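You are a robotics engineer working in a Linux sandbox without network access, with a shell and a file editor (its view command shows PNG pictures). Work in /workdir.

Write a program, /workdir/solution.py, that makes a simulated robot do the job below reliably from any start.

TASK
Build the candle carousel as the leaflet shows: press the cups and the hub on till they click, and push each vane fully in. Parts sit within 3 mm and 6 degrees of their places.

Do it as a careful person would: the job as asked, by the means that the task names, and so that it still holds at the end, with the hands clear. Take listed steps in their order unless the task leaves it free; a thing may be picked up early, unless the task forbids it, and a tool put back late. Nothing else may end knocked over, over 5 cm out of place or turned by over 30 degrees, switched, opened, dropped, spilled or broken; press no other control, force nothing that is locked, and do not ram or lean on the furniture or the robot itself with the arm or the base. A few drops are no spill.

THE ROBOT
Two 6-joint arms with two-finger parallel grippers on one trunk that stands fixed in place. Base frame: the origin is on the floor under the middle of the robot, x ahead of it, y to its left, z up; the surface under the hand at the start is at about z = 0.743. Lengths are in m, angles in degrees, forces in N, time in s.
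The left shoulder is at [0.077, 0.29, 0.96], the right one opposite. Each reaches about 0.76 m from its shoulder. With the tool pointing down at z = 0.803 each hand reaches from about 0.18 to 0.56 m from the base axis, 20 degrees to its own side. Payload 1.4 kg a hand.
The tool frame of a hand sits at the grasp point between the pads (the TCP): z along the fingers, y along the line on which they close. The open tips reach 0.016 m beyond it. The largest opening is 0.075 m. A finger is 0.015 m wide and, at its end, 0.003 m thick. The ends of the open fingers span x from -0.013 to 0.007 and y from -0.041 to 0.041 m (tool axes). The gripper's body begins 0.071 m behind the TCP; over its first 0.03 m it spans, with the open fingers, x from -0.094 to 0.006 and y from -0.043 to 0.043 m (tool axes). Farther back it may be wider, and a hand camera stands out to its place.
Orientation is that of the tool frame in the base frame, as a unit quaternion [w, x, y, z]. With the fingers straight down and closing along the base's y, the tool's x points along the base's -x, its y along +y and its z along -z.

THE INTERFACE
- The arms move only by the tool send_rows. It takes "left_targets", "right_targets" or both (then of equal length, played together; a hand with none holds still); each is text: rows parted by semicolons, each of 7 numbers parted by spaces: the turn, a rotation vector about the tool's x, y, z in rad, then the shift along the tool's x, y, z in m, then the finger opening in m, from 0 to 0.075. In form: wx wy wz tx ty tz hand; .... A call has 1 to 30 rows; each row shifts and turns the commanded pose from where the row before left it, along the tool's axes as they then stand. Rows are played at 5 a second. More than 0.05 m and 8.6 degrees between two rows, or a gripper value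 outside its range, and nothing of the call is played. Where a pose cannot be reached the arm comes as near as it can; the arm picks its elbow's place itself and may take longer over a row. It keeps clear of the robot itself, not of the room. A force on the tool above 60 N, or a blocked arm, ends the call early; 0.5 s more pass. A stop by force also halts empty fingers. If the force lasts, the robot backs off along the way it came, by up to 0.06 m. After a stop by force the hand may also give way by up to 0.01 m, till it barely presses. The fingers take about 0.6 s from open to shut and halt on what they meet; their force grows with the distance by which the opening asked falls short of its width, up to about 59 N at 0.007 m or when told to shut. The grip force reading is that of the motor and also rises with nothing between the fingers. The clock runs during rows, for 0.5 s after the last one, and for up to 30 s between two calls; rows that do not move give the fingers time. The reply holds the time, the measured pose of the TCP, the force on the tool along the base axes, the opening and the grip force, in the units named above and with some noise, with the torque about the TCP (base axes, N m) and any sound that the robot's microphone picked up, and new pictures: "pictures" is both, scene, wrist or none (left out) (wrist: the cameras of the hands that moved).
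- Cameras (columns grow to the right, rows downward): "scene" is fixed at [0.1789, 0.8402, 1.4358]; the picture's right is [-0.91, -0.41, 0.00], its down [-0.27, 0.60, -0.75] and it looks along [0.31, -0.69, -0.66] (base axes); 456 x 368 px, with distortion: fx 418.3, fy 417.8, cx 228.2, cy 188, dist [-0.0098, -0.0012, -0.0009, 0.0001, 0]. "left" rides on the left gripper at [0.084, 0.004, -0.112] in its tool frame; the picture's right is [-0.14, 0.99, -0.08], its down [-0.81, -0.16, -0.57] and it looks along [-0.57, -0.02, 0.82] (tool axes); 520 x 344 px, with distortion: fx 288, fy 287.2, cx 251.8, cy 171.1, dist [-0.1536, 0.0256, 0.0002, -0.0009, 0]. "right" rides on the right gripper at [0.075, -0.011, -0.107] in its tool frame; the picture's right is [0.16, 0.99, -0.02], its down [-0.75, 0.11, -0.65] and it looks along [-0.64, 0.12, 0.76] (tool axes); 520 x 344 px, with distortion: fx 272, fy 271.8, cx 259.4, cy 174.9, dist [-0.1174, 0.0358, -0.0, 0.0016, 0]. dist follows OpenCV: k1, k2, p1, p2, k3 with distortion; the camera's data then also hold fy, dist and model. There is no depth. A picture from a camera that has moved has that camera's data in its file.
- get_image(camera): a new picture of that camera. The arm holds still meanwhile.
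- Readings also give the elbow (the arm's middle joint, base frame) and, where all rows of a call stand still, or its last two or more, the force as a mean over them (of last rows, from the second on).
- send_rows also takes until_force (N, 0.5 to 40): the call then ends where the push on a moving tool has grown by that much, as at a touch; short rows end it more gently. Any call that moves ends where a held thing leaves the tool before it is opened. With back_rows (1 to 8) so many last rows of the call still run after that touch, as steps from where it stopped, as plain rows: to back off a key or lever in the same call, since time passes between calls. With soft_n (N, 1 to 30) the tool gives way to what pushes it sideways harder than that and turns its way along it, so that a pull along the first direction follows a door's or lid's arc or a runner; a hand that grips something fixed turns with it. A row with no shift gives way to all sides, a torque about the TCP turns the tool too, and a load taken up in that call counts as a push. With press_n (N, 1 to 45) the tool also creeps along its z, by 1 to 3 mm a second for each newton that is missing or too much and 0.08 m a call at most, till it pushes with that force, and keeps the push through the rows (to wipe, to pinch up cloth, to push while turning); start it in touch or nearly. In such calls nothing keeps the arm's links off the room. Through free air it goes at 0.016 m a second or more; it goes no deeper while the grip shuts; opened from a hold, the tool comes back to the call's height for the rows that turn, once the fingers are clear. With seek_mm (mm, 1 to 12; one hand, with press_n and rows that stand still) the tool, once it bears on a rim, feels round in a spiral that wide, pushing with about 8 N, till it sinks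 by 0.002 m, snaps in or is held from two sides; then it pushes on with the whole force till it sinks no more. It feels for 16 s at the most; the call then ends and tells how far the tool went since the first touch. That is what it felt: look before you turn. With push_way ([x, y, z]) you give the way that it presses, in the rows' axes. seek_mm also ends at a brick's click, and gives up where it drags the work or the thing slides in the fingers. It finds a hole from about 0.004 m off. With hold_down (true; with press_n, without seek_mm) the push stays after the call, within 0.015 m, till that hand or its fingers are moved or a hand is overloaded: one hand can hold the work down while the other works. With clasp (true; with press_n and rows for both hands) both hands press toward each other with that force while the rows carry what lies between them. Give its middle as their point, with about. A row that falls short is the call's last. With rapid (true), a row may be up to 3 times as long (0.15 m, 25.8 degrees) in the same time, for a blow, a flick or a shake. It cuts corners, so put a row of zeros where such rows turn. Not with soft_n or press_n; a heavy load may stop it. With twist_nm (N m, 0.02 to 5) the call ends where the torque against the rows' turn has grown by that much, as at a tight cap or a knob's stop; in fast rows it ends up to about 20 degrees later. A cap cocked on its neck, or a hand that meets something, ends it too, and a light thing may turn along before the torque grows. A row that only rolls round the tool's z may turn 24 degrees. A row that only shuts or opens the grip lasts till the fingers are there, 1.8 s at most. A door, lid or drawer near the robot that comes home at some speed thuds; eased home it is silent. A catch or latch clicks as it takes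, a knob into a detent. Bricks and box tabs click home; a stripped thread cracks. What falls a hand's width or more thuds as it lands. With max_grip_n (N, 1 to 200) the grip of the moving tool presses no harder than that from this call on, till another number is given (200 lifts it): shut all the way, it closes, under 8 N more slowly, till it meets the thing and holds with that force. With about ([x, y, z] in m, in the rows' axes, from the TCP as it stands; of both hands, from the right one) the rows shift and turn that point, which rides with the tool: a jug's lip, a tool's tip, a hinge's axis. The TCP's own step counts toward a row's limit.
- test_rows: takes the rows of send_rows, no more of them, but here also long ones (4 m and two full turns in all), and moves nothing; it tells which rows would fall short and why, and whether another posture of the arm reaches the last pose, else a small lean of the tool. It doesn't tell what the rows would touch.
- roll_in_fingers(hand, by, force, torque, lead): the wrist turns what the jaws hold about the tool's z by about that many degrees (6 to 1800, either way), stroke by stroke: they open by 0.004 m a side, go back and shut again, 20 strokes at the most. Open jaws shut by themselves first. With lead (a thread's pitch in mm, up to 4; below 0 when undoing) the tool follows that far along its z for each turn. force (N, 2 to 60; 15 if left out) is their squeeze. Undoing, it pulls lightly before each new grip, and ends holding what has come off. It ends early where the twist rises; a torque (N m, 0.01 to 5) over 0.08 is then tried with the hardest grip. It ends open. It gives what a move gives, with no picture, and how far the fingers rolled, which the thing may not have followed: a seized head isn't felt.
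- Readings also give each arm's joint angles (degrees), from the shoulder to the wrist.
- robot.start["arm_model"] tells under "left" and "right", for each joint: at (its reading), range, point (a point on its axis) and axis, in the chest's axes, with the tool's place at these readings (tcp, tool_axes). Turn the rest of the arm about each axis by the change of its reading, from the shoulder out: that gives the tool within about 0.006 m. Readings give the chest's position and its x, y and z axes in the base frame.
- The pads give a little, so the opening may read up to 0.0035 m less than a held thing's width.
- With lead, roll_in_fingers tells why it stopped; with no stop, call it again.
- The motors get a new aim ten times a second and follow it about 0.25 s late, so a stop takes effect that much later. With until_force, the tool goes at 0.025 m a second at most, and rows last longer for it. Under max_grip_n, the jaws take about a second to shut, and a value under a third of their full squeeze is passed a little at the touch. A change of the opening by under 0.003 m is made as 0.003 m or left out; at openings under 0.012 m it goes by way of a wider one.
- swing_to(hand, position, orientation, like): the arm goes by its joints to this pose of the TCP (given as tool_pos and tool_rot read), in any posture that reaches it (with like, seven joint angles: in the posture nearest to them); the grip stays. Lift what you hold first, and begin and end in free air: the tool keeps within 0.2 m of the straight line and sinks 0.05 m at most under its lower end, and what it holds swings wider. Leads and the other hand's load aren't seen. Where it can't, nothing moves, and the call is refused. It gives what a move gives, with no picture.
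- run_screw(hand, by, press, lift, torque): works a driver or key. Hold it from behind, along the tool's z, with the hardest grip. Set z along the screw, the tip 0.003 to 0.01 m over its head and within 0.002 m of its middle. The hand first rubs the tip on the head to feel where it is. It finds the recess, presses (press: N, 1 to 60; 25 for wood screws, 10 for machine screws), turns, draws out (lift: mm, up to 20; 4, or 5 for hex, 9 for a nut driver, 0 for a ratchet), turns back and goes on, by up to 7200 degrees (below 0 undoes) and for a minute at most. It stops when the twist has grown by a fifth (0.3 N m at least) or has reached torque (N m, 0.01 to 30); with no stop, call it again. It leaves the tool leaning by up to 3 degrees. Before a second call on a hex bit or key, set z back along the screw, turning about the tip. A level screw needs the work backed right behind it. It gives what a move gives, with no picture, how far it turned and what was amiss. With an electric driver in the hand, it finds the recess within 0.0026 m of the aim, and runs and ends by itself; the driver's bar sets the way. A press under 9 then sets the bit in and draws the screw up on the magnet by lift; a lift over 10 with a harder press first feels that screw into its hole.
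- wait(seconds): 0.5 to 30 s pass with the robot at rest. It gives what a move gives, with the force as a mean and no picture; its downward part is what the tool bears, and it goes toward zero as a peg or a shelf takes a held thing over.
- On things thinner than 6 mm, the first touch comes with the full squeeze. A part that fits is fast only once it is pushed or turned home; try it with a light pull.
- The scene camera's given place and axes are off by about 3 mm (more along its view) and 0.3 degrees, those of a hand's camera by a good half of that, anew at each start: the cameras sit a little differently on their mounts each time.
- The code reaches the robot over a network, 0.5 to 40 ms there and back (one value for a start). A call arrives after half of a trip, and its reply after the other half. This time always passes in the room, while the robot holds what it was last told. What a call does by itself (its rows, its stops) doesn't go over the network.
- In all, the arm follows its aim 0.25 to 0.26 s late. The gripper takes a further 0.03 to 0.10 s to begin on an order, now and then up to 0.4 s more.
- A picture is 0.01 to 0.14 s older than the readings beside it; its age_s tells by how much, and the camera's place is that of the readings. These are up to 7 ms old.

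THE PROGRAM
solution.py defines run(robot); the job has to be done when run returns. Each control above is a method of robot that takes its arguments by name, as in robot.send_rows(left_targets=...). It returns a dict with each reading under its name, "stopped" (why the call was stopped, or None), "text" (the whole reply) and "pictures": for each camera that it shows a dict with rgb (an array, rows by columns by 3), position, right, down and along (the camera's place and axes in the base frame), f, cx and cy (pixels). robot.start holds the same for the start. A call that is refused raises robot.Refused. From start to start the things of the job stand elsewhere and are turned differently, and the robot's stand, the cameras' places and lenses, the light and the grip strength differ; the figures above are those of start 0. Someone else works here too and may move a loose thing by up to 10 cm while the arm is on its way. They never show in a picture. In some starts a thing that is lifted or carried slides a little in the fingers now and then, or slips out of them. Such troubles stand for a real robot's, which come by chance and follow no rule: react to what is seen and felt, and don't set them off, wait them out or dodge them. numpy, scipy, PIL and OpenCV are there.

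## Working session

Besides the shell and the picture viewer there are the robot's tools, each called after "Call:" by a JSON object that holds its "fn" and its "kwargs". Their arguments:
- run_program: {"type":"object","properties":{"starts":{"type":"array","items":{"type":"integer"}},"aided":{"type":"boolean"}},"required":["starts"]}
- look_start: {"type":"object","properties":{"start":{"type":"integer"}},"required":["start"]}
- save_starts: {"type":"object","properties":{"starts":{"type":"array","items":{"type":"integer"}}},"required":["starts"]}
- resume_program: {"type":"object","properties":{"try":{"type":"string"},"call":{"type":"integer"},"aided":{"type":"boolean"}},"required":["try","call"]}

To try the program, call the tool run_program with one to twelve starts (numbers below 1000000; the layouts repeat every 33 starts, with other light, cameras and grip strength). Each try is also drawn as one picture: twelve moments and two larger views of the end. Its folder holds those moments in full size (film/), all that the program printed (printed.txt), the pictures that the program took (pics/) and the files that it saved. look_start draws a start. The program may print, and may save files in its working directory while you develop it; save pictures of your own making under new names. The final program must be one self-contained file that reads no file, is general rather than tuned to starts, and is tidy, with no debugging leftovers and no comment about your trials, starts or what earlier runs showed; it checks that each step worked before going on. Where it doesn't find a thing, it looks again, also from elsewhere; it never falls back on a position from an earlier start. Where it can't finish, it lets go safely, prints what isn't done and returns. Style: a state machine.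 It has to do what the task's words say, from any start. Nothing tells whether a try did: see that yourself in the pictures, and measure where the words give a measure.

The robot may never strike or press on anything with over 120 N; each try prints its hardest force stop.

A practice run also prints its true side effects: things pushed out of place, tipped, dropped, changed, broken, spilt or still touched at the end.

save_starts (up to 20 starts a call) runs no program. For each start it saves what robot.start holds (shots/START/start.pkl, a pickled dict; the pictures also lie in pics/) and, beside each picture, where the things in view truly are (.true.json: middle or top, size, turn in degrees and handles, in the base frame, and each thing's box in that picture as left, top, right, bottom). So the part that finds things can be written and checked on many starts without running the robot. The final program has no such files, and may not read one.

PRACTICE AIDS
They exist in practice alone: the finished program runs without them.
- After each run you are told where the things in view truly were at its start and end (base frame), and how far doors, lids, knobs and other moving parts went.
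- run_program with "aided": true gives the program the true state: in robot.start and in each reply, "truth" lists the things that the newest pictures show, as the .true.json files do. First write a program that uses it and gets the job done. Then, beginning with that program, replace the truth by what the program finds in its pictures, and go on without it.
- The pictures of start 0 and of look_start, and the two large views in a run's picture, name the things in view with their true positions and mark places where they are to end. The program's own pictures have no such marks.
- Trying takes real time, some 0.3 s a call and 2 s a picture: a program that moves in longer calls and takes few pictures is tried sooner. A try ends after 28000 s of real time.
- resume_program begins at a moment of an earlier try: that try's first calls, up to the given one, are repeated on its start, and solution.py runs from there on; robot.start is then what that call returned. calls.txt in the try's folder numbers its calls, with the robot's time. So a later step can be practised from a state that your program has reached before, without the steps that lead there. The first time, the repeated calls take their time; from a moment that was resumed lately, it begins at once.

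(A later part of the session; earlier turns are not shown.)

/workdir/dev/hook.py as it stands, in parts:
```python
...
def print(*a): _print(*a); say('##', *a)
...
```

View /workdir/tmp/a.png

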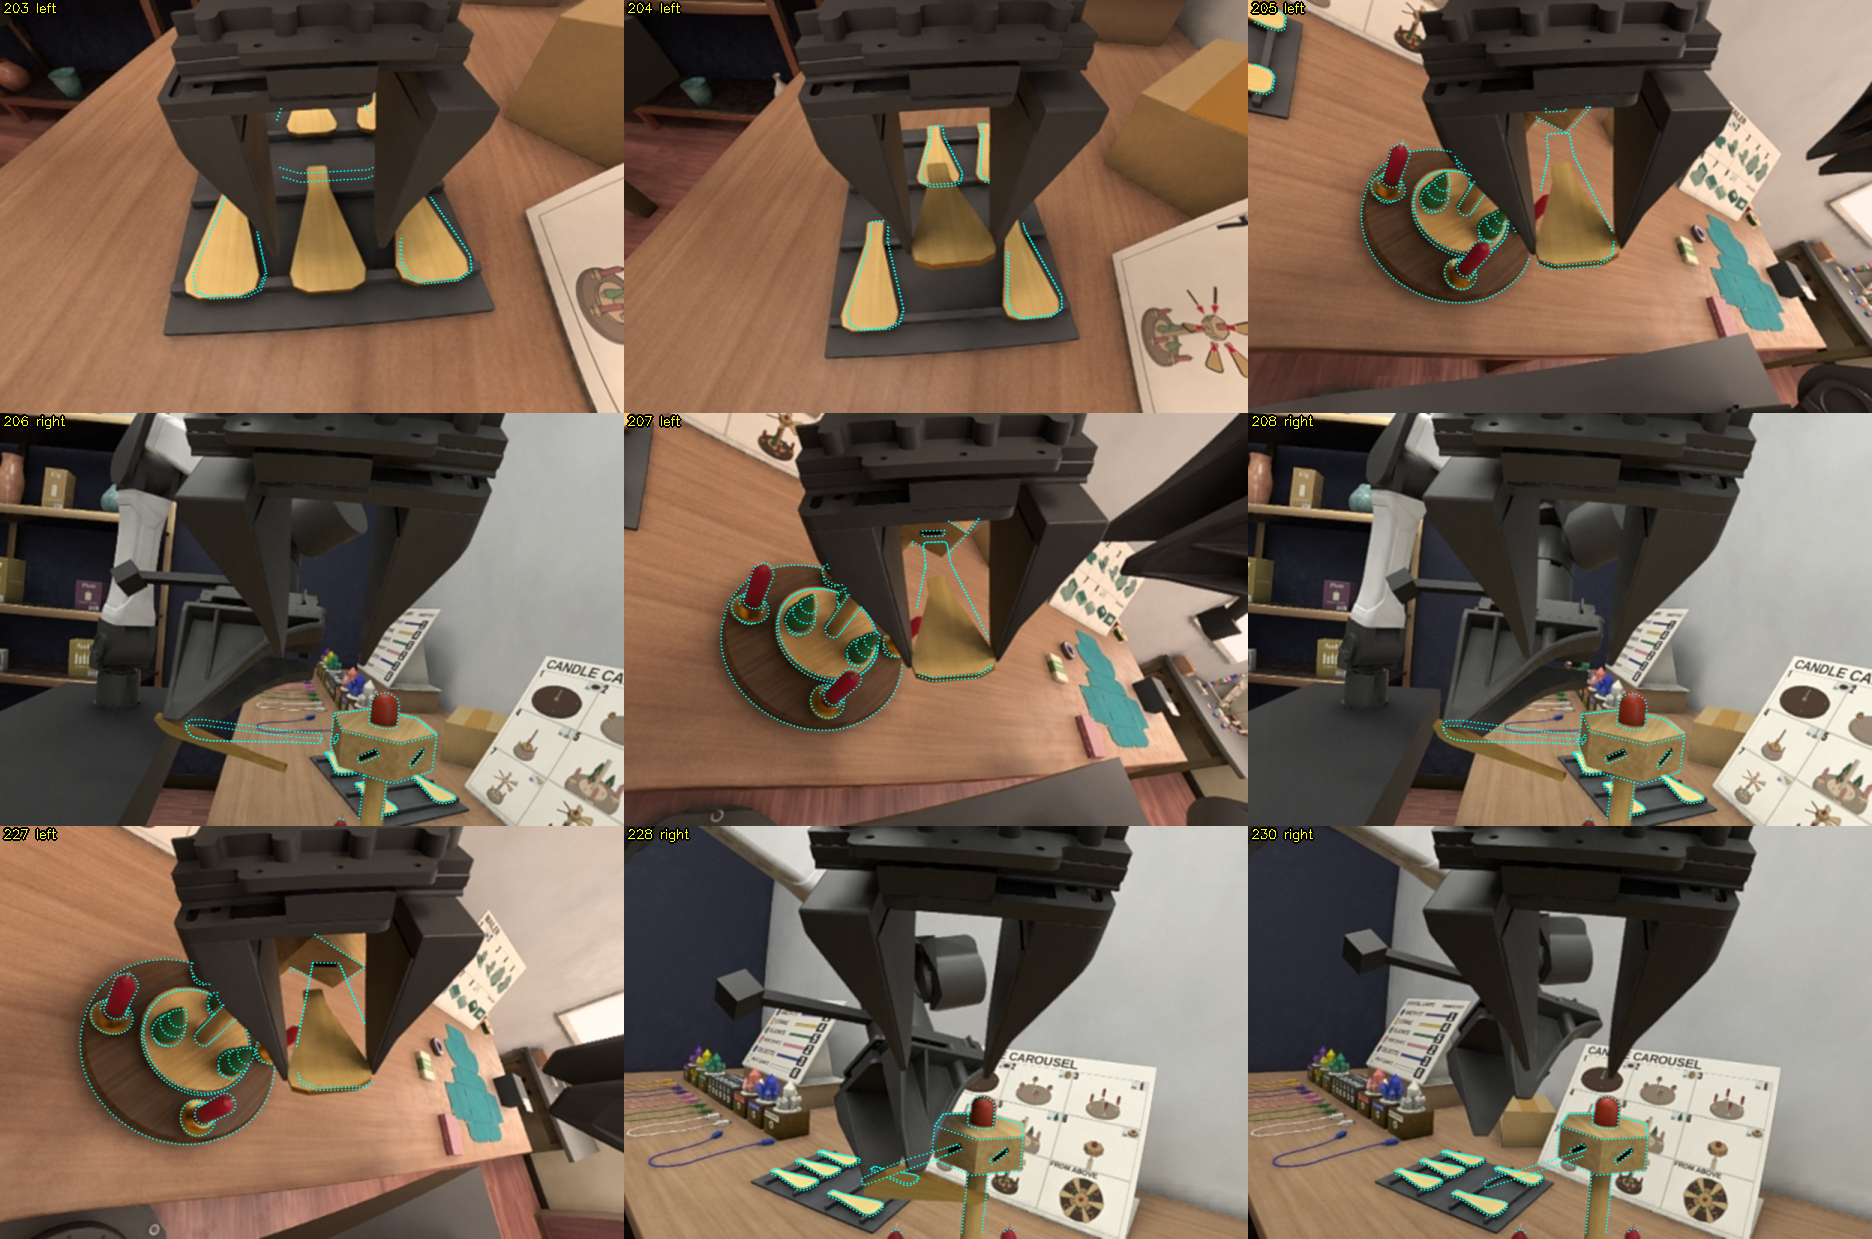

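```bash
cd /workdir; cat > dev/hs.py <<'E'
import re, glob, sys, numpy as np, collections
runs = sorted(sum((glob.glob('/workdir/runs/%s_start*' % n) for n in sys.argv[1:]), []))
S = collections.defaultdict(list)
for r in runs:
    L = open(r + '/dev.txt').read().split('\n'); last = None
    for i, l in enumerate(L):
        m = re.match(r'\s+fit check_hold \[(.*?)\] (\w+) ([\d.]+)', l)
        if m:
            key = (m[1], m[2]); s = float(m[3])
            if key == last: S['hold%d' % len(m[1].split()), m[2]][-1] = max(S['hold%d' % len(m[1].split()), m[2]][-1], (s, r[-12:], m[1]))
            else: S['hold%d' % len(m[1].split()), m[2]].append((s, r[-12:], m[1]))
            last = key
        m = re.match(r'\s+fit measure \[(.*?)\] (\w+) ([\d.]+) \[.*?\] \[.*?\] (\w+) ([\d.]+)', l)
        if m:
            nxt = next(x.split()[0] for x in L[i:] + ['  end'] if re.match(r'  \w', x))
            S[nxt, m[4]].append((float(m[5]), r[-12:], m[1]))
for k in sorted(S):
    v = sorted(S[k]); a = np.array([x[0] for x in v])
    print(k, len(v), np.percentile(a, (0, 1, 5, 25, 50, 95)).round(2), [(x[0], x[1][:3] + x[1][-4:], x[2]) for x in v[:5]])
E
python dev/hs.py 066 067
```

```text
('align', 'candle') 134 [0.61 0.65 0.73 0.77 0.83 0.91] [(0.61, '067t129', '118, 119'), (0.64, '067t142', '92, 93'), (0.66, '067t129', '120, 121'), (0.69, '067t185', '113, 114'), (0.71, '067t127', '101, 102')]
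('align', 'cup') 143 [0.51 0.53 0.58 0.62 0.66 0.72] [(0.51, '067t141', '77, 78'), (0.52, '067t141', '79, 80'), (0.55, '067t146', '75, 76'), (0.56, '067t130', '93, 94'), (0.56, '067t146', '88, 89')]
('align', 'fir') 103 [0.47 0.47 0.51 0.58 0.62 0.73] [(0.47, '066t135', '145, 146'), (0.47, '067t127', '197, 198'), (0.48, '066t135', '143, 144'), (0.5, '067t127', '195, 196'), (0.5, '067t146', '187, 188')]
('align', 'hub') 41 [0.84 0.84 0.84 0.88 0.9  0.94] [(0.84, '067t130', '212, 213'), (0.84, '067t130', '216, 217'), (0.84, '067t139', '194, 195'), (0.84, '067t139', '196, 197'), (0.85, '067t130', '210, 211')]
('align', 'spindle') 38 [0.81 0.82 0.84 0.86 0.88 0.91] [(0.81, '066t133', '154, 155'), (0.84, '066t133', '158, 159'), (0.84, '067t142', '142, 143'), (0.84, '067t142', '144, 145'), (0.85, '066t133', '156, 157')]
('align', 'vane') 234 [0.25 0.26 0.51 0.58 0.65 0.78] [(0.25, '067t139', '217, 218'), (0.26, '067t139', '219, 220'), (0.26, '067t139', '221, 222'), (0.26, '067t139', '223, 224'), (0.41, '067t143', '350')]
('hold1', 'candle') 78 [0.68 0.7  0.72 0.85 0.88 0.91] [(0.68, '067t129', '141'), (0.71, '067t127', '120'), (0.71, '067t127', '132'), (0.72, '066t135', '104'), (0.72, '067t140', '107')]
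('hold1', 'cup') 84 [0.65 0.67 0.69 0.73 0.75 0.79] [(0.65, '067t136', '31'), (0.68, '066t133', '86'), (0.69, '066t135', '69'), (0.69, '067t139', '76'), (0.69, '067t141', '74')]
('hold1', 'fir') 56 [0.32 0.35 0.53 0.58 0.62 0.74] [(0.32, '066t132', '224'), (0.37, '066t132', '223'), (0.52, '066t135', '140'), (0.53, '067t146', '182'), (0.54, '067t142', '175')]
('hold1', 'hub') 16 [0.78 0.78 0.79 0.83 0.85 0.92] [(0.78, '067t127', '212'), (0.79, '067t139', '191'), (0.82, '067t141', '187'), (0.83, '067t130', '207'), (0.83, '067t146', '221')]
('hold1', 'spindle') 16 [0.74 0.75 0.78 0.87 0.88 0.91] [(0.74, '067t185', '144'), (0.79, '066t133', '151'), (0.83, '067t141', '135'), (0.86, '066t132', '133'), (0.87, '067t136', '165')]
('hold1', 'vane') 112 [0.32 0.44 0.49 0.58 0.67 0.83] [(0.32, '067t143', '348'), (0.44, '067t139', '262'), (0.44, '067t143', '364'), (0.45, '067t143', '349'), (0.46, '067t143', '376')]
('hold2', 'candle') 64 [0.75 0.76 0.77 0.81 0.86 0.93] [(0.75, '067t130', '100, 101'), (0.76, '067t130', '124, 125'), (0.77, '067t129', '114, 115'), (0.77, '067t142', '88, 89'), (0.78, '067t185', '109, 110')]
('hold2', 'cup') 64 [0.56 0.57 0.59 0.63 0.67 0.73] [(0.56, '067t127', '86, 87'), (0.57, '067t185', '66, 67'), (0.58, '067t139', '66, 67'), (0.59, '067t129', '58, 59'), (0.59, '067t146', '51, 52')]
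('hold2', 'fir') 49 [0.5  0.51 0.53 0.61 0.64 0.73] [(0.5, '067t127', '193, 194'), (0.52, '066t135', '141, 142'), (0.52, '067t146', '183, 184'), (0.54, '067t127', '173, 174'), (0.54, '067t139', '148, 149')]
('hold2', 'hub') 16 [0.87 0.87 0.88 0.89 0.9  0.94] [(0.87, '067t139', '192, 193'), (0.89, '066t132', '255, 256'), (0.89, '067t130', '208, 209'), (0.89, '067t141', '188, 189'), (0.89, '067t142', '194, 195')]
('hold2', 'spindle') 16 [0.82 0.82 0.83 0.85 0.88 0.92] [(0.82, '067t141', '136, 137'), (0.83, '067t142', '138, 139'), (0.84, '066t133', '152, 153'), (0.84, '067t146', '147, 148'), (0.85, '066t135', '129, 130')]
('hold2', 'vane') 96 [0.25 0.26 0.47 0.55 0.64 0.76] [(0.25, '067t139', '215, 216'), (0.26, '067t139', '205, 206'), (0.46, '067t141', '199, 200'), (0.46, '067t141', '253, 254'), (0.47, '067t139', '243, 244')]
('insert', 'vane') 138 [0.24 0.45 0.52 0.58 0.66 0.82] [(0.24, '067t139', '225, 226'), (0.44, '067t130', '335, 336'), (0.46, '067t141', '259, 260'), (0.48, '067t140', '357, 358'), (0.48, '067t141', '205, 206')]
('inspect', 'candle') 64 [0.82 0.82 0.84 0.87 0.89 0.93] [(0.82, '067t129', '136, 137'), (0.82, '067t141', '116, 117'), (0.83, '066t133', '146, 147'), (0.84, '066t133', '134, 135'), (0.84, '067t129', '124, 125')]
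('inspect', 'cup') 64 [0.62 0.63 0.65 0.67 0.69 0.75] [(0.62, '067t139', '50'), (0.64, '067t140', '51'), (0.65, '066t133', '99'), (0.65, '067t139', '61'), (0.66, '067t127', '92')]
('inspect', 'fir') 48 [0.56 0.58 0.64 0.72 0.75 0.8 ] [(0.56, '067t127', '203, 204'), (0.6, '067t140', '196, 197'), (0.62, '067t146', '212, 213'), (0.67, '067t129', '200, 201'), (0.67, '067t141', '178, 179')]
('inspect', 'hub') 16 [0.83 0.83 0.84 0.87 0.9  0.94] [(0.83, '067t127', '219'), (0.84, '067t130', '218'), (0.86, '067t141', '194'), (0.87, '067t139', '200'), (0.87, '067t142', '200')]
('inspect', 'spindle') 16 [0.88 0.88 0.88 0.89 0.9  0.91] [(0.88, '067t130', '154, 155'), (0.88, '067t136', '172, 173'), (0.88, '067t142', '146, 147'), (0.88, '067t146', '157, 158'), (0.89, '066t133', '160, 161')]
('inspect', 'vane') 95 [0.5  0.55 0.6  0.66 0.72 0.87] [(0.5, '066t132', '276, 277'), (0.55, '067t140', '363, 364'), (0.58, '067t140', '325, 326'), (0.58, '067t142', '215, 216'), (0.59, '067t141', '209, 210')]
('recover', 'vane') 6 [0.12 0.12 0.14 0.23 0.32 0.57] [(0.12, '067t139', '229, 230'), (0.2, '067t139', '213, 214'), (0.32, '067t139', '207, 208'), (0.32, '067t139', '209, 210'), (0.33, '067t139', '211, 212')]
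('slide_in', 'vane') 97 [0.28 0.47 0.53 0.6  0.68 0.83] [(0.28, '067t139', '227, 228'), (0.48, '067t140', '361, 362'), (0.48, '067t141', '261, 262'), (0.48, '067t145', '290, 291'), (0.49, '067t141', '207, 208')]
```

```bash
cd /workdir; cat src/c_parts.py
```

```text
# ---------------------------------------------------------------------------
# The kit's parts, each made of convex pieces, and how they are fitted to pictures.
# ---------------------------------------------------------------------------

def redness(colour):
    return (colour[..., 0] - colour[..., 1]) / (colour[..., 0] + colour[..., 1] + 10)


def greenness(colour):
    return -redness(colour)


def yellowness(colour):
    return (colour[..., 1] - colour[..., 2]) / (colour[..., 1] + colour[..., 2] + 10)


def lightness(colour):
    return 0.5 * np.log(colour.sum(-1) + 30)


def darkness(colour):
    return -lightness(colour)


class Piece:
    """A convex body or a flat face. Its cue is a measure of colour that is higher on it than beside it."""

    def __init__(self, corners, cue=None, weight=1.0, facing=None):
        self.corners, self.cue, self.weight, self.facing = np.array(corners, float) * MM, cue, weight, facing
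        self.planes = np.unique(ConvexHull(self.corners).equations.round(6), axis=0) if facing is None else None

    def hides(self, points, eye):
        start = points @ self.planes[:, :3].T + self.planes[:, 3] + 0.3 * MM
        rate = (eye - points) @ self.planes[:, :3].T + 1e-12
        cross = -start / rate
        return np.where(rate < 0, cross, 0).max(1) < np.where(rate > 0, cross, 1).min(1)

    def skin(self, step=2.5 * MM):
        low, high = self.corners.min(0), self.corners.max(0)
        axes = [np.linspace(a, b, int((b - a) / step) + 2) for a, b in zip(low, high)]
        grid = np.stack(np.meshgrid(*axes), -1).reshape(-1, 3)
        outside = grid @ self.planes[:, :3].T + self.planes[:, 3]
        gap, face = outside.max(1), outside.argmax(1)
        return (grid - gap[:, None] * self.planes[face, :3])[abs(gap) < step / 2]


def turned(*profile, at=(0, 0, 0)):
    """The corners of a round body, from its (radius, height) pairs in mm."""
    count = 4 * int(2.5 * np.sqrt(max(radius for radius, _ in profile)))
    return np.concatenate([ring(np.arange(count) * 2 * np.pi / count, radius, height) for radius, height in profile]) + at


def slab(outline, *heights):
    return [(x, y, z) for z in heights for x, y, *_ in outline]


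STUDS = ring(np.arange(4) * 90 * DEG, 90, 18)
PEGS = ring(np.arange(3) * 120 * DEG, 43, 8)
SLOT_SLANT = 35 * DEG
SLOTS = [turn(EZ, a) @ pose((36, 0, 14), EX * SLOT_SLANT) for a in np.arange(6) * 60 * DEG]
HEXAGON = ring((np.arange(6) + 0.5) * 60 * DEG, 41.57)
BLADE = [(x, y * way) for x, y in [(22, 8), (86, 22), (96, 19), (100, 11)] for way in (1, -1)]
TAB = [(x, y * way) for x, y in [(0, 6.5), (2, 8), (22, 8)] for way in (1, -1)]

SHAPES = {
    "foot": [Piece(turned((112, 0), (112, 14), (108.3, 18)), darkness, 0.6), Piece(turned((10.8, 18), (10.8, 23.6)), yellowness),
             Piece(turned((2.7, 23.6), (2.7, 73), (1.7, 74)))]
            + [Piece(turned((2.7, 0), (2.7, 6), (2.1, 7), at=stud), yellowness, 2.0) for stud in STUDS],
    "cup": [Piece(turned((11, 0), (11, 12)), yellowness), Piece(turned((18, 13.3), (18, 14.1)), yellowness),
            Piece(turned((11.5, 12), (11.5, 27.4), (10.9, 28)), None, 0.7), Piece(turned((9.5, 27.8)), darkness, 0.5, EZ),
            Piece(turned((3.3, 0)), darkness, 3.0, -EZ)],
    "candle": [Piece(turned((8.2, 0), (9, 1), (9, 60), (4.3, 68.2)), redness)],
    "spindle": [Piece(turned((62, 0), (62, 8)), None, 0.5), Piece(turned((62, 8)), facing=EZ), Piece(turned((9, 8), (9, 188), (7.5, 190))),
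                Piece(turned((3.9, 190), (3.9, 203), (2.8, 204.2)))]
               + [Piece(turned((2.5, 0), (2.5, 7), (1.8, 8), at=peg), yellowness, 2.0) for peg in PEGS],
    "fir": [Piece(turned((9, 0), (9, 12.1)), None, 0.5), Piece(turned((14.5, 12.1), (14.5, 21.2), (8.8, 30.5)), greenness),
            Piece(turned((12.1, 30.5), (5.8, 43.6)), greenness), Piece(turned((8.5, 43.6), (0.9, 61.7)), greenness)],
    "hub": [Piece(slab(HEXAGON, 0, 28), None, 0.5), Piece(slab(HEXAGON, 28), facing=EZ),
            Piece(turned((11, 28), (11, 44), (8.9, 49.3), (3, 52.4)), redness)]
           + [Piece(carry(slot, slab([(0, -7.8), (0, 7.8)], -2.3, 2.3)), darkness, 2.0, slot[:3, 0]) for slot in SLOTS],
    "vane": [Piece(slab(outline, -2, 2), None, 0.5) for outline in (BLADE, TAB)]
            + [Piece(slab(outline, 2 * up), cue, 1.0, up * EZ) for outline in (BLADE, TAB) for up, cue in ((1, lightness), (-1, darkness))],
}
SKINS = {kind: np.concatenate([p.skin() for p in pieces if p.planes is not None]) for kind, pieces in SHAPES.items()}

RESTING_TILTS = {"cup": (0, 60, 112, 180), "candle": (0, 90), "spindle": (0,), "fir": (0, 105), "hub": (0, 90), "vane": (0,)}


def resting_pose(kind, tilt, scale):
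    """The pose of a part that lies tilted so, with its middle over the origin."""
    skin = carry(turn(EY, tilt), SKINS[kind]) * scale
    return pose([*-skin.mean(0)[:2], -skin[:, 2].min()], EY * tilt)


Fitting = namedtuple("Fitting", "count base places outward depth clicks")
FITTINGS = {
    "cup": Fitting(4, "foot", pose(STUDS), EZ, 7, True),
    "candle": Fitting(4, "cup", [pose(14 * EZ)], EZ, 14, False),
    "spindle": Fitting(1, "foot", [pose(24 * EZ)], EZ, 50, False),
    "fir": Fitting(3, "spindle", pose(PEGS), EZ, 8, False),
    "hub": Fitting(1, "spindle", [pose(190 * EZ)], EZ, 14, True),
    "vane": Fitting(6, "hub", SLOTS @ pose(-20.4 * EX), EX, 20.4, False),
}


class Seat:
    """The place for a part on another one, or (with no base) on the table."""

    def __init__(self, kind, base, local):
        self.kind, self.base, self.local, self.part = kind, base, local, None

    @property
    def pose(self):
        return self.base.pose @ nudged(self.local, self.local[:3, 3] * (self.base.scale * MM - 1)) if self.base else self.local

    @property
    def outward(self):
        return self.pose[:3, :3] @ FITTINGS[self.kind].outward if self.base else EZ

    @property
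    def depth(self):
        return FITTINGS[self.kind].depth * self.base.scale * MM if self.base else 0.0

    @property
    def mouth(self):
        return self.pose[:3, 3] + self.outward * self.depth

    def way_left(self, part):
        return (part.place - self.pose[:3, 3]) @ self.outward

    @property
    def axes(self):
        """Two directions across the mouth and the one out of it, as rows."""
        across = unit(np.cross(self.outward, self.pose[:3, 1]))
        return np.array([across, np.cross(self.outward, across), self.outward])

    @property
    def entrance(self):
        """Points that have to be seen to bring a part in."""
        return self.mouth + ring(range(6), 7 * MM, 4 * MM) @ self.axes


class Part:
    def __init__(self, kind, at, scale):
        self.kind, self._pose, self.scale = kind, at, scale
        self.seat, self.missed, self.shifts = None, 0, 0
        self.seats = [Seat(name, self, local) for name, fitting in FITTINGS.items() if fitting.base == kind for local in fitting.places]

    @property
    def pose(self):
        return self._pose

    @pose.setter
    def pose(self, at):
        """What the part carries moves along. What the foot carries is centred on its pin again."""
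        change, self._pose = at @ inverse(self._pose), at
        for rider in self.riders():
            moved = change @ rider.pose
            rider.pose = nudged(moved, (rider.seat.pose - moved)[:3, 3] * (self.kind == "foot"))

    def riders(self):
        return [seat.part for seat in self.seats if seat.part]

    def family(self):
        return [self] + [member for rider in self.riders() for member in rider.family()]

    @property
    def place(self):
        return self.pose[:3, 3]

    @property
    def fallen(self):
        return bool(tilt_of(self.pose) > 20 * DEG)

    def point(self, local):
        """Where a point of the part's drawing (in metres) is."""
        return carry(self.pose, np.asarray(local) * self.scale)

    def middle(self):
        return self.point(SKINS[self.kind].mean(0))

    def skin(self):
        return self.point(SKINS[self.kind])

    def depth_of(self, other):
        """How deep another part reaches into this one."""
        points = carry(inverse(self.pose), other.skin()) / self.scale
        bodies = [piece.planes for piece in SHAPES[self.kind] if piece.planes is not None]
        return -min((points @ planes[:, :3].T + planes[:, 3]).max(1).min() for planes in bodies)

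    def hides(self, points, eye):
        points, eye = (carry(inverse(self.pose), p) / self.scale for p in (points, eye))
        hidden, along = np.zeros(len(points), bool), unit(eye - points)
        for piece in SHAPES[self.kind]:
            centre = piece.corners.mean(0)
            near = length(np.cross(centre - points, along)) < length(piece.corners - centre).max()
            if piece.planes is not None and near.any():
                hidden[near] |= piece.hides(points[near], eye)
        return hidden


def outline_of(part, view, others=(), spacing=3.0):
    """The visible points of the part's outlines: places, pixels, outward normals and piece numbers."""
    found = [(np.zeros((0, 3)), np.zeros((0, 3)), np.zeros(0, int))]
    for number, piece in enumerate(SHAPES[part.kind]):
        corners = part.point(piece.corners)
        local = (corners - view.eye) @ view.camera[:3, :3]
        away = piece.facing is not None and unit(view.eye - corners.mean(0)) @ part.pose[:3, :3] @ piece.facing < 0.15
        corners, local = corners[local[:, 2] > 0.02], local[local[:, 2] > 0.02]
        if away or not piece.weight or len(corners) < 3:
            continue
        flat = local[:, :2] / local[:, 2:] * view.focal
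        loop = cv2.convexHull(flat.astype(np.float32), returnPoints=False).ravel()
        loop = np.r_[loop, loop[0]]
        run = np.r_[0, np.cumsum(np.minimum(length(np.diff(flat[loop], axis=0)), 400))]
        count = int(np.clip(run[-1] / spacing, 10, 150))
        marks = np.interp((np.arange(count) + 0.5) / count * run[-1], run, np.arange(len(loop)))
        edge = np.minimum(marks.astype(int), len(loop) - 2)
        along = corners[loop[edge + 1]] - corners[loop[edge]]
        found.append((corners[loop[edge]] + (marks - edge)[:, None] * along, unit(along), np.full(count, number)))
    points, along, numbers = (np.concatenate(column) for column in zip(*found))
    pixels = view.project(points)
    seen = sample(view.free, pixels) > 4
    if part.kind == "vane":
        seen &= abs(carry(inverse(part.pose), points)[:, 0] / part.scale - BLADE[0][0] * MM) > 0.01 * MM
    for other in {part, *others}:
        seen[seen] = ~other.hides(points[seen], view.eye)
    normals = unit(view.project(points + along * 0.1 * MM) - pixels)[:, ::-1] * (1, -1)
    return points[seen], pixels[seen], normals[seen], numbers[seen]


def edge_profiles(part, view, pixels, normals, numbers, reach):
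    """How much like the part's edge the picture is at each half pixel along each normal, from 0 to 1."""
    steps = np.arange(-2 * reach - 4, 2 * reach + 5) / 2
    line = pixels[:, None] + normals[:, None] * steps[:, None]
    aside = (normals[:, ::-1] * (0.6, -0.6))[:, None]
    one, two = sample(view.colour, line + aside), sample(view.colour, line - aside)
    colour = (one + two) / 2
    gain = colour / (colour.mean(1, keepdims=True) + 1)
    light = colour * gain / 2
    slope = length(light[:, 5:-3] - light[:, 3:-5]) - 0.5 * length((one - two) * gain)[:, 4:-4]
    slope = np.maximum(slope, 0) * (sample(view.free, line[:, 4:-4]) > 3)
    for number, piece in enumerate(SHAPES[part.kind]):
        if piece.cue:
            cue = piece.cue(colour[numbers == number])
            slope[numbers == number] *= np.clip((cue[:, :-8] - cue[:, 8:]) / 0.08, 0.05, 1)
    return slope / (slope + 8)


def freedoms(shift, tilt=(0, 0, 0), growth=0.0, axes=np.eye(3)):
    """The ways in which a pose is in doubt (mm and degrees along the axes), as columns."""
    doubt = np.diag(np.r_[np.multiply(shift, MM), np.multiply(tilt, DEG), growth])
    doubt[:6] = np.kron(np.eye(2), axes) @ doubt[:6]
    return doubt[:, doubt.any(0)]


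def best_shift(profiles, rates, weights, reach):
    """A search for the change of pose that brings most of an outline onto edges."""
    random = np.random.default_rng(0)
    centres, rows = np.zeros((1, rates.shape[1])), np.arange(len(profiles))
    for spread, blur in ((1.3, 3.0), (0.5, 2.0), (0.2, 1.5), (0.08, 1.0)):
        soft = np.pad(ndimage.gaussian_filter1d(profiles, blur, axis=1) - profiles.mean(1, keepdims=True), ((0, 0), (1, 1)))
        tries = np.r_[centres, centres[random.integers(len(centres), size=400)] + spread * random.standard_normal((400, rates.shape[1]))]
        index = np.clip(np.round(2 * (tries @ rates.T + reach)).astype(int) + 1, 0, soft.shape[1] - 1)
        merit = soft[rows, index] @ weights / weights.sum() - 0.002 * (tries ** 2).sum(1)
        centres = tries[np.argsort(-merit)[:8]]
    return centres[0]


def fit(doubts, views, others=(), slack=0.7 * MM):
    """Move the parts, each within its freedoms, till their outlines lie on the pictures' edges.

    Each camera may be off by slack. Fitted cups count with the foot. For each part, gives the share of its outline that found an edge.
    """
    if not views:
        return [0.0] * len(doubts)
    parts, starts = list(doubts), np.cumsum([0] + [ways.shape[1] for ways in doubts.values()])
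    state = np.zeros(starts[-1] + 6 * len(views))
    origins = [(part.pose, part.scale, part.middle()) for part in parts]
    cameras, views = [view.camera for view in views], [copy.copy(view) for view in views]
    members = [(i, part, member) for i, part in enumerate(parts) for member in part.family() if member is part or member.kind == "cup"]
    for stage in range(3):
        rates, lines, weights, owners = [], [], [], []
        for (i, part, member), (j, view) in itertools.product(members, enumerate(views)):
            points, pixels, normals, numbers = outline_of(member, view, [*parts, *others])
            pull = ((view.project(points[:, None] + np.eye(3) * 1e-5) - pixels[:, None]) * normals[:, None]).sum(2) / 1e-5
            rate = np.zeros((len(points), len(state)))
            twist = np.c_[pull, np.cross(points - part.middle(), pull), ((points - part.place) * pull).sum(1)]
            rate[:, starts[i]:starts[i + 1]] = twist @ doubts[part]
            rate[:, starts[-1] + 6 * j:starts[-1] + 6 * j + 6] = -slack * np.c_[pull, 3 * np.cross(points - view.eye, pull)]
            rates.append(rate)
            lines.append((member, view, pixels, normals, numbers))
            weights.append(np.array([piece.weight for piece in SHAPES[member.kind]])[numbers])
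            owners.append(np.full(len(points), i))
        rates, weights, owners = (np.concatenate(column) for column in (rates, weights, owners))
        if len(rates) < 8:
            return [0.0] * len(parts)
        reach = 4 if stage else int(np.clip(3 * np.percentile(length(rates), 90), 4, 45))
        profiles = np.concatenate([edge_profiles(*line, reach) for line in lines])
        steps, rows, change = np.arange(-2 * reach, 2 * reach + 1) / 2, np.arange(len(rates)), np.zeros(len(state))
        for i in range(len(parts) if stage == 0 else 0):
            mine = np.flatnonzero(owners == i)
            mine, columns = mine[::len(mine) // 700 + 1], slice(starts[i], starts[i + 1])
            if len(mine) >= 8:
                change[columns] = best_shift(profiles[mine], rates[mine, columns], weights[mine], reach)
        peaks = profiles * (profiles >= ndimage.maximum_filter1d(profiles, 3, axis=1))
        for width in ((2.5, 2.0, 1.5), (2.0, 1.5, 1.2), (1.2, 1.0))[stage]:
            now = rates @ change
            best = (peaks ** 2 * np.exp(-0.5 * ((steps - now[:, None]) / width) ** 2))[:, 1:-1].argmax(1) + 1
            before, here, after = (profiles[rows, best + k] for k in (-1, 0, 1))
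            edge = steps[best] + np.clip(0.25 * (after - before) / np.maximum(2 * here - before - after, 1e-6), -0.25, 0.25)
            match = np.clip(2.5 * peaks[rows, best] - 0.3, 0, 1) / (1 + ((edge - now) / width) ** 4)
            firm = rates.T * (2 * weights * match)
            change = np.linalg.solve(firm @ rates + np.eye(len(state)), firm @ edge - state)
        state += change
        for i, (part, (first, scale, middle)) in enumerate(zip(parts, origins)):
            twist = doubts[part] @ state[starts[i]:starts[i + 1]]
            part.pose, part.scale = pose(middle + twist[:3], twist[3:6]) @ pose(-middle) @ first, scale * (1 + twist[6])
        for view, camera, twist in zip(views, cameras, slack * state[starts[-1]:].reshape(-1, 6)):
            view.camera = nudged(camera, twist[:3], 3 * twist[3:])
    return [(weights * match)[owners == i].sum() / (weights[owners == i].sum() + 5) for i in range(len(parts))]
```

```bash
cd /workdir; cat src/d_arm.py; sed -n 1,200p dev/lib.py
```

```text
# ---------------------------------------------------------------------------
# Driving the arms. Poses are true ones; only an arm's aim and read_tool are in the motors' terms.
# ---------------------------------------------------------------------------

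STIFFNESS = np.array([80, 80, 80, 10, 10, 10])
FRICTION_LAG = np.array([0.15, 0.31, 0.16, 0.16, 0.19, 0.16]) * DEG
GIVE = 0.22 * MM
WIDE_OPEN = 0.075
FULL_SQUEEZE, TAPER_SQUEEZE, LIGHT_SQUEEZE = 200, 15, 5
PINCH = np.array([3, 0, 14]) * MM
HAND_PIECES = [Piece(corners / MM) for corners in (FINGER_TIP, FINGER_ROOT, PALM)]
ROOT_SKIN = HAND_PIECES[1].skin(9 * MM)
FINGER_SKIN = np.r_[FINGER_TIP, HAND_PIECES[0].skin(5 * MM), ROOT_SKIN]
LINK_BALLS = [(6, np.mgrid[-86:0:12, -36:37:12, -79:-78].reshape(3, -1).T * MM, 14),
              (6, np.linspace((-44, 0, -105), (-44, 0, -190), 6) * MM, 32), (6, [(-0.08, 0, -0.1)], 20),
              (3, np.linspace((74, 0, 45), (74, 0, 80), 3) * MM, 40), (3, np.linspace((0, 0, 0), (50, 0, 50), 3) * MM, 40),
              (2, np.linspace((0, 0, 45), (245, 0, 60), 9) * MM, 40), (1, np.linspace((0, 0, 90), (0, 0, 270), 7) * MM, 40)]


def hand_hides(tool, width, points, eye):
    points, eye = carry(inverse(tool), points), carry(inverse(tool), eye)
    hidden = HAND_PIECES[2].hides(points, eye)
    for piece, way in itertools.product(HAND_PIECES[:2], (1, -1)):
        hidden |= piece.hides(points * (1, way, 1) - EY * width / 2, eye * (1, way, 1) - EY * width / 2)
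    return hidden


def line(start, goal, step):
    count = int(max(length(goal[:3, 3] - start[:3, 3]), 0.15 * length(rotvec_of(goal @ inverse(start)))) / step) + 1
    return np.array([between(start, goal, k / count) for k in range(count + 1)])


def strokes(size, count, turning):
    """Shifts to and fro in the xy plane, which turn by an angle each row and grow to this size."""
    steps = np.arange(count)
    return ring(turning * steps, np.interp(steps, (0, count - 5, count - 1), (0.25, 1, 0)) * size * np.sin(0.8 * steps))


class Setback(Exception):
    """A step did not work; the scene has to be looked at anew."""


class Arm:
    def __init__(self, robot, side, arms):
        self.robot, self.side, self.arms = robot, side, arms
        self.calibration = Calibration(side)
        self.angles, self.play, self.trim = None, np.zeros(6), np.zeros(6)
        self._note(robot.start)
        self.aim, self.adrift, self.opening = self.read_tool, True, WIDE_OPEN
        self.held, self.hold, self.claims = None, None, []
        self.sounds, self.pushing = "", 0.0
        picture = robot.start["pictures"][side]
        self.lens = carry(inverse(self.read_tool), picture["position"])

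    @property
    def other(self):
        return next(arm for arm in self.arms if arm is not self)

    @property
    def tool(self):
        return self.calibration.correction(self.angles, self.play) @ self.read_tool

    @property
    def posture(self):
        return self.calibration.posture(self.tool)[0]

    def bearing(self, place):
        return heading(place - shoulder(self.side))

    def reaches(self, poses, margin=2 * DEG):
        return self.calibration.posture(np.asarray(poses))[1] > margin

    def balls(self, width):
        """Balls that cover the arm: the link, centre and radius of each."""
        camera = self.lens + (0.006, 0, -0.012)
        groups = [(6, (FINGER_SKIN + EY * width / 2) * (1, way, 1), 0.5) for way in (1, -1)]
        groups += [(6, [camera], 20), (6, np.linspace((-0.015, 0, -0.125), camera, 10), 12)] + LINK_BALLS
        return [np.concatenate(column) for column in zip(*[
            (np.full(len(centres), link), centres, np.full(len(centres), radius * MM)) for link, centres, radius in groups])]

    def balls_at(self, posture):
        links, centres, radii = self.balls(self.width)
        frames = self.calibration.frames(posture)[links]
        return np.einsum("nij,nj->ni", frames[:, :3, :3], centres) + frames[:, :3, 3], radii

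    def hides(self, points, eye):
        if length(carry(self.tool, self.lens) - eye) < 0.02:
            return np.zeros(len(points), bool)
        return hand_hides(self.tool, self.width, points, eye)

    def _note(self, reply):
        w, x, y, z = reply[self.side + "_tool_rot"]
        self.read_tool = pose(reply[self.side + "_tool_pos"], Rotation.from_quat([x, y, z, w]).as_rotvec())
        before, self.angles = self.angles, posture_for(self.side, self.read_tool)[0]
        if before is not None:
            self.play = np.clip(self.play + (self.angles - before) / (0.135 * DEG), -1, 1)
        self.width = reply[self.side + "_gripper_width"]
        self.force = np.array(reply.get(self.side + "_mean force", reply[self.side + "_contact_force"]))

    def _call(self, name, **arguments):
        try:
            reply = getattr(self.robot, name)(**arguments)
        except self.robot.Refused as refusal:
            self.adrift = self.other.adrift = True
            raise Setback(f"{name} was refused: {refusal}") from refusal
        for arm in self.arms:
            arm._note(reply)
            if arm.held:
                arm.held.pose = arm.tool @ arm.hold
        self.sounds += " ".join(str(value) for key, value in reply.items() if key == "heard")
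        return reply

    def relax(self):
        """Aim at the place where the tool is. This makes the aim known again after a stop, unless the robot refuses it."""
        self.aim = self.read_tool
        x, y, z, w = Rotation.from_matrix(self.aim[:3, :3]).as_quat()
        with contextlib.suppress(Setback):
            self._call("swing_to", hand=self.side, position=self.aim[:3, 3].tolist(), orientation=[w, x, y, z])
            self.adrift = False

    def _rows(self, postures):
        if self.adrift:
            self.relax()
        rows = []
        for goal in tool_at(self.side, postures):
            start, step = self.aim, inverse(self.aim) @ goal
            count = int(max(length(step[:3, 3]) / 0.048, length(rotvec_of(step)) / (8.3 * DEG))) + 1
            for k in range(count):
                step = inverse(self.aim) @ between(start, goal, (k + 1) / count)
                row = np.r_[rotvec_of(step), step[:3, 3], self.opening].round(4)
                self.aim = self.aim @ pose(row[3:6], row[:3])
                rows.append(" ".join(f"{value:.4f}" for value in row))
        return rows

    def drive(self, *postures, **options):
        """Play a list of motor postures, one a row. A second list is played by the other arm meanwhile."""
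        self.pushing = 0.0
        rows = {arm.side: arm._rows(each) for arm, each in zip((self, self.other), postures)}
        for first in range(0, len(rows[self.side]), 30):
            reply = self._call("send_rows", **{side + "_targets": "; ".join(rows[side][first:first + 30]) for side in rows}, **options)
            trouble = reply["stopped"] or next((key for key in reply if "out of reach" in key), None)
            if trouble:
                self.adrift = self.other.adrift = True
                raise Setback(trouble)

    def stay(self, rows, **options):
        if self.adrift:
            self.relax()
        self.drive([posture_for(self.side, self.aim)[0]] * rows, **options)

    def leads(self, postures, force=np.zeros(3)):
        """Motor postures for true ones; each joint is led by what its friction and a push with this force take."""
        ways = np.clip(np.diff(postures, axis=0, prepend=[self.posture]) / (0.18 * DEG), -1, 1)
        motors = [self.calibration.motor_angles(posture, way) for posture, way in zip(postures, ways)]
        return motors + FRICTION_LAG * ways + self.trim + self.bend(postures, force)

    def follow(self, postures, force=np.zeros(3)):
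        self.drive(self.leads(postures, force))

    def glide(self, goal, step=12 * MM):
        """Move the tool on a straight line."""
        self.follow(self.calibration.posture(line(self.tool, goal, step)[1:])[0])

    def settle(self, goal, within=1.0 * MM, tries=7):
        """Bring the fingertips, or the end of what they hold, to the goal more closely than friction lets one move do.

        Tells how far from it they stay.
        """
        point = self.hold[:3, 3] if self.held else PINCH
        for attempt in range(tries):
            self.glide(goal)
            miss = length(carry(self.tool, point) - carry(goal, point))
            if miss < within + 0.15 * MM * attempt:
                break
            self.trim = np.clip(self.trim + 0.3 * (self.calibration.posture(goal)[0] - self.posture), -DEG, DEG)
        return miss

    def bend(self, posture, force=-EZ):
        """How far beyond their places the joints must aim for the fingertips to push with this force."""
        frames = link_frames(self.side, posture)
        levers = (frames[..., 6:, :, :] @ pose(PINCH))[..., :3, 3] - frames[..., :6, :3, 3]
        return np.cross(joint_axes(frames), levers) @ force / STIFFNESS

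    def rub(self, at, force, shifts):
        """Keep up a light push while the tool is drawn aside by one shift a row."""
        self.follow(self.calibration.posture(pose(shifts) @ at)[0], force)

    def lasting_push(self, posture):
        """The force with which the arm can go on pushing down without counting as blocked."""
        ahead = inverse(tool_at(self.side, posture)) @ tool_at(self.side, posture + 35 * self.bend(posture))
        angle = Rotation.from_matrix(ahead[..., :3, :3]).magnitude()
        return 35 / np.maximum(length(ahead[..., :3, 3]) / 0.195, angle / (37 * DEG))

    def push(self, at, forces, rocking=0.0):
        """Push down with one force a row, while a torque of the given size circles to work the part in."""
        posture = self.calibration.posture(at)[0]
        torques = ring(0.8 * np.arange(len(forces)), rocking) @ joint_axes(link_frames(self.side, posture)).T
        self.drive(self.calibration.motor_angles(posture, self.play) + np.outer(forces, self.bend(posture)) + torques / STIFFNESS)
        self.pushing = forces[-1]

    def ease(self):
        """Take the load off the tool without moving it."""
        for _ in range(2):
            self.drive([self.angles] * 2)

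    def fingers(self, opening):
        """Open the fingers, and lift the limit on their squeeze, under which they would shut slowly."""
        self.opening = float(np.clip(opening, 0, WIDE_OPEN))
        self.stay(3)
        self.stay(1, max_grip_n=FULL_SQUEEZE)

    def shut(self, squeeze, rows=8):
        self.opening = 0.0
        self.stay(rows, max_grip_n=squeeze)

    def spread(self):
        """Empty fingers open wide with the next move, out of the camera's way."""
        self.opening = self.opening if self.held else WIDE_OPEN

    def look(self):
        self.stay(1)
        return View(self.robot.get_image(camera=self.side)["pictures"][self.side], self)
import glob, pickle, sys, time, json
for f in sorted(glob.glob('/workdir/src/*.py')): exec(compile(open(f).read(), f, 'exec'))
from mont import mont
np.set_printoptions(precision=2, suppress=True, linewidth=200)
class FakeArm: pass
def read_tool(r, side):
    q = r[side + '_tool_rot']; return pose(r[side + '_tool_pos'], Rotation.from_quat(q[1:] + q[:1]).as_rotvec())
def old_views(run, cals, tags=('cal',)):
    V = []; prev = {s: np.zeros(6) for s in SIDES}
    for tag, side, cp, cR, r in pickle.load(open(f'/workdir/runs/{run}/log.pkl', 'rb')):
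        if side is None or side + '_tool_pos' not in r: continue
        a = FakeArm(); a.read_tool = read_tool(r, side); a.angles = posture_for(side, a.read_tool)[0]; a.play = np.clip((a.angles - prev[side]) / 0.005, -1, 1); prev[side] = a.angles
        if tag in tags and r['pictures']:
            a.width = r[side + '_gripper_width']; a.calibration = cals[side]
            v = View(r['pictures'][side], a); v.truth = r.get('truth'); v.side = side; V.append(v)
    return V
def truth(s): return json.load(open(f'/workdir/shots/{s}/pics/000_scene.true.json'))['things']
def plane_image(v, origin, right, up, x0, x1, y0, y1, res, grid=None):
    X, Y = np.meshgrid(np.arange(x0, x1, res), np.arange(y1, y0, -res))
    uv = v.project(origin + X[..., None] * right + Y[..., None] * up).astype(np.float32)
    im = cv2.remap(v.rgb, uv, None, cv2.INTER_CUBIC)[..., ::-1].copy()
    if grid:
        for x in np.arange(np.ceil(x0 / grid), x1 / grid):
            for y in np.arange(np.ceil(y0 / grid), y1 / grid):
                cv2.circle(im, (int(round((x * grid - x0) / res)), int(round((y1 - y * grid) / res))), 2 if x == 0 or y == 0 else 1, (255, 255, 0) if (x % 2 == 0 and y % 2 == 0) else (255, 0, 0), -1)
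    return im
def overlay(v, parts, others=(), crop=None, zoom=3, size=None):
    im = cv2.resize(v.rgb[..., ::-1], None, fx=zoom, fy=zoom, interpolation=cv2.INTER_CUBIC); allp = []
    for p in parts:
        px = outline_of(p, v, [*parts, *others])[1]; allp.append(px)
        for q in (px + 0.5) * zoom - 0.5: cv2.circle(im, tuple(np.round(q * 16).astype(int)), 14, (255, 255, 0), -1, cv2.LINE_AA, 4)
    if crop and len(allp[0]):
        a = np.maximum(allp[0].min(0) - crop, 0).astype(int) * zoom; b = (allp[0].max(0) + crop).astype(int) * zoom; im = im[a[1]:b[1], a[0]:b[0]]
    if size: s = min(size[0] / im.shape[1], size[1] / im.shape[0]); im = cv2.resize(im, None, fx=s, fy=s, interpolation=cv2.INTER_AREA if s < 1 else cv2.INTER_CUBIC)
    return im[::-1, ::-1].copy()
def load_cals(s):
    cal = pickle.load(open('/workdir/tmp/cal2.pkl', 'rb')); cals = {k: Calibration(k) for k in SIDES}
    for k in SIDES: cals[k].adopt(cal[s][k])
    return cals
def load(run):
    D = pickle.load(open(f'/workdir/runs/{run}/dev.pkl', 'rb')); cals = {k: Calibration(k) for k in SIDES}
    for k in SIDES: cals[k].adopt(D['cals'][k])
    class Lazy(dict):
        def __len__(s): return len(D['views'])
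        def __missing__(s, i):
            v = View.__new__(View); v.__dict__.update(D['views'][i]); v.calibration = cals[v.side]
            v.colour = np.sqrt(cv2.GaussianBlur(v.rgb.astype(np.float32) ** 2, (0, 0), 0.7)); v.locate(); v.free = v._beside_hand(); s[i] = v; return v
    D['calibrations'] = cals
    return Lazy(), D
class FakeRobot:
    class Refused(Exception): pass
    def __init__(self, s):
        self.start = pickle.load(open(f'/workdir/shots/{s}/start.pkl', 'rb')); self.T = {k: read_tool(self.start, k) for k in SIDES}; self.w = {k: .075 for k in SIDES}; self.rows = 0
    def reply(self):
        r = dict(self.start)
        for k, T in self.T.items():
            x, y, z, w = Rotation.from_matrix(T[:3, :3]).as_quat(); r[k + '_tool_pos'] = list(T[:3, 3]); r[k + '_tool_rot'] = [w, x, y, z]; r[k + '_gripper_width'] = self.w[k]
        return r
    def swing_to(self, **k): return self.reply()
    def send_rows(self, **a):
        for k in SIDES:
            for row in a.get(k + '_targets', '').split(';'):
                if row: v = np.array(row.split(), float); self.T[k] = self.T[k] @ pose(v[3:6], v[:3]); self.w[k] = v[6]; self.rows += 1
        return self.reply()
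def fake_bench(s):
    S = pickle.load(open(f'/workdir/tmp/scene{s}.pkl', 'rb')); B = Bench(FakeRobot(s))
    for A in B.arms: A.calibration.adopt(S['cals'][A.side])
    B.parts = [Part(*p) for p in S['parts']]; B.foot = B.parts[0]; B.unseen_height = 0; B.table = B.parts[0].place[2]; B.scale = B.parts[0].scale
    for A in B.arms: B.rest(A)
    return B
def scene(run):
    s = int(run.split('start')[1]); V, D = load(run); S = pickle.load(open(f'/workdir/tmp/scene{s}.pkl', 'rb'))
    for k in SIDES: D['calibrations'][k].adopt(S['cals'][k])
    return [V[i] for i in range(min(len(V), 28))], [Part(*p) for p in S['parts']], S
class Run:
    """Views of a run made with dev/hook.py: R[i] is a View with .parts as believed before it was taken."""
    def __init__(s, run):
        s.dir = f'/workdir/runs/{run}'; s.meta = []; f = open(s.dir + '/views.pkl', 'rb')
        while True:
            try: s.meta.append(pickle.load(f))
            except EOFError: break
        s.files = sorted((f for f in glob.glob(s.dir + '/pics/*.png') if 'scene' not in f), key=lambda p: int(p.split('/')[-1].split('_')[0]))
        st = sorted(glob.glob(s.dir + '/state_*.pkl'), key=lambda p: int(p.split('_')[-1][:-4])); s.S = pickle.load(open(st[0], 'rb')) if st else None
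        s.cals = {k: Calibration(k) for k in SIDES}
        if st:
            for k in SIDES: s.cals[k].adopt(s.S['cals'][k])
        s.cache = {}
    def __len__(s): return len(s.meta)
    def __getitem__(s, i):
        if isinstance(i, slice): return [s[k] for k in range(*i.indices(len(s)))]
        if i not in s.cache:
            v = View.__new__(View); v.__dict__.update(s.meta[i]); v.calibration = s.cals[v.side]
            v.rgb = cv2.imdecode(v.png, 1) if hasattr(v, 'png') else cv2.imread(s.files[i + len(s.files) - len(s.meta)])[..., ::-1].copy()
            v.colour = np.sqrt(cv2.GaussianBlur(v.rgb.astype(np.float32) ** 2, (0, 0), 0.7))
            if i < 28: v.locate()
            v.free = v._beside_hand(); s.cache[i] = v
        return s.cache[i]
    def parts(s, i): return parts_of(s.meta[i]['parts'])
def parts_of(snap):
    P = [Part(*p[:3]) for p in snap]
    for p, q in zip(P, snap):
        if q[3]: p.seat = P[q[3][0]].seats[q[3][1]]; p.seat.part = p
    return P
class OtherHand:
    def __init__(s, views): s.views = views
    def hides(s, points, eye):
        v = min(s.views, key=lambda v: length(v.eye - eye)); return hand_hides(*v.other, points, eye)
def crop(v, P, half, parts=(), others=(), size=380, camera=None):
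    if camera is not None: v = copy.copy(v); v.camera = camera
    c = v.project(P); h = half * MM / length(v.eye - P) * v.focal[0]; z = size / 2 / h
    im = cv2.warpAffine(v.rgb[..., ::-1], np.array([[z, 0, size / 2 - z * c[0]], [0, z, size / 2 - z * c[1]]]), (size, size), flags=cv2.INTER_CUBIC)
    for p in parts:
        for q in (outline_of(p, v, [*parts, *others], 2)[1] - c) * z + size / 2: cv2.circle(im, tuple(np.round(q * 16).astype(int)), 14, (255, 255, 0), -1, cv2.LINE_AA, 4)
    return im[::-1, ::-1].copy()
def fit_views(*a, **k):
    """fit, also giving the views with their adjusted cameras"""
    made = []; old = copy.copy
    def spy(x): y = old(x); made.append(y); return y
    copy.copy = spy
    try: return fit(*a, **k), made
    finally: copy.copy = old
def state_bench(run, call):
    S = pickle.load(open(f'/workdir/runs/{run}/state_{call}.pkl', 'rb')); B = Bench(FakeRobot(int(run.split('start')[1]) % 33))
    m = {}; f = open(f'/workdir/runs/{run}/views.pkl', 'rb')
    while len(m) < 2: d = pickle.load(f); m[d['side']] = d
    for A in B.arms: A.calibration.adopt(S['cals'][A.side]); A.lens = carry(inverse(m[A.side]['read_tool']), m[A.side]['read_camera'][:3, 3])
    B.parts = parts_of(S['parts']); B.foot = B.all('foot')[0]; B.unseen_height = 0.0
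    for k in ('clutter', 'table', 'scale', 'borders', 'rails'): setattr(B, k, S[k])
    P = Planner(B); P.site = S['site']; return B, P
def top(B,out='a',S=900):
    im=np.full((int(.75*S),int(1.4*S),3),255,np.uint8); px=lambda p:np.c_[(.7-p[:,1])*S,(.85-p[:,0])*S].astype(int)
    for q in px(B.clutter): cv2.circle(im,tuple(q),1,(150,150,150),-1)
    for p in sorted(B.parts,key=lambda p:p.place[2]):
        for q in px(p.skin()[::3]): cv2.circle(im,tuple(q),1,(0,0,255) if not p.seat and p.kind!='foot' else {'foot':(60,60,90),'candle':(0,0,150),'fir':(0,130,0)}.get(p.kind,(60,170,220)),-1)
    for s in SIDES:
        for r in (.525,.6): cv2.circle(im,tuple(px(shoulder(s)[None])[0]),int(r*S),(255,0,0))
    g=grid((.1,-.7),(.85,.7),.004)
    for q in px(g[abs(B.inside(g))<.002]): cv2.circle(im,tuple(q),1,(0,160,0),-1)
    return im
```

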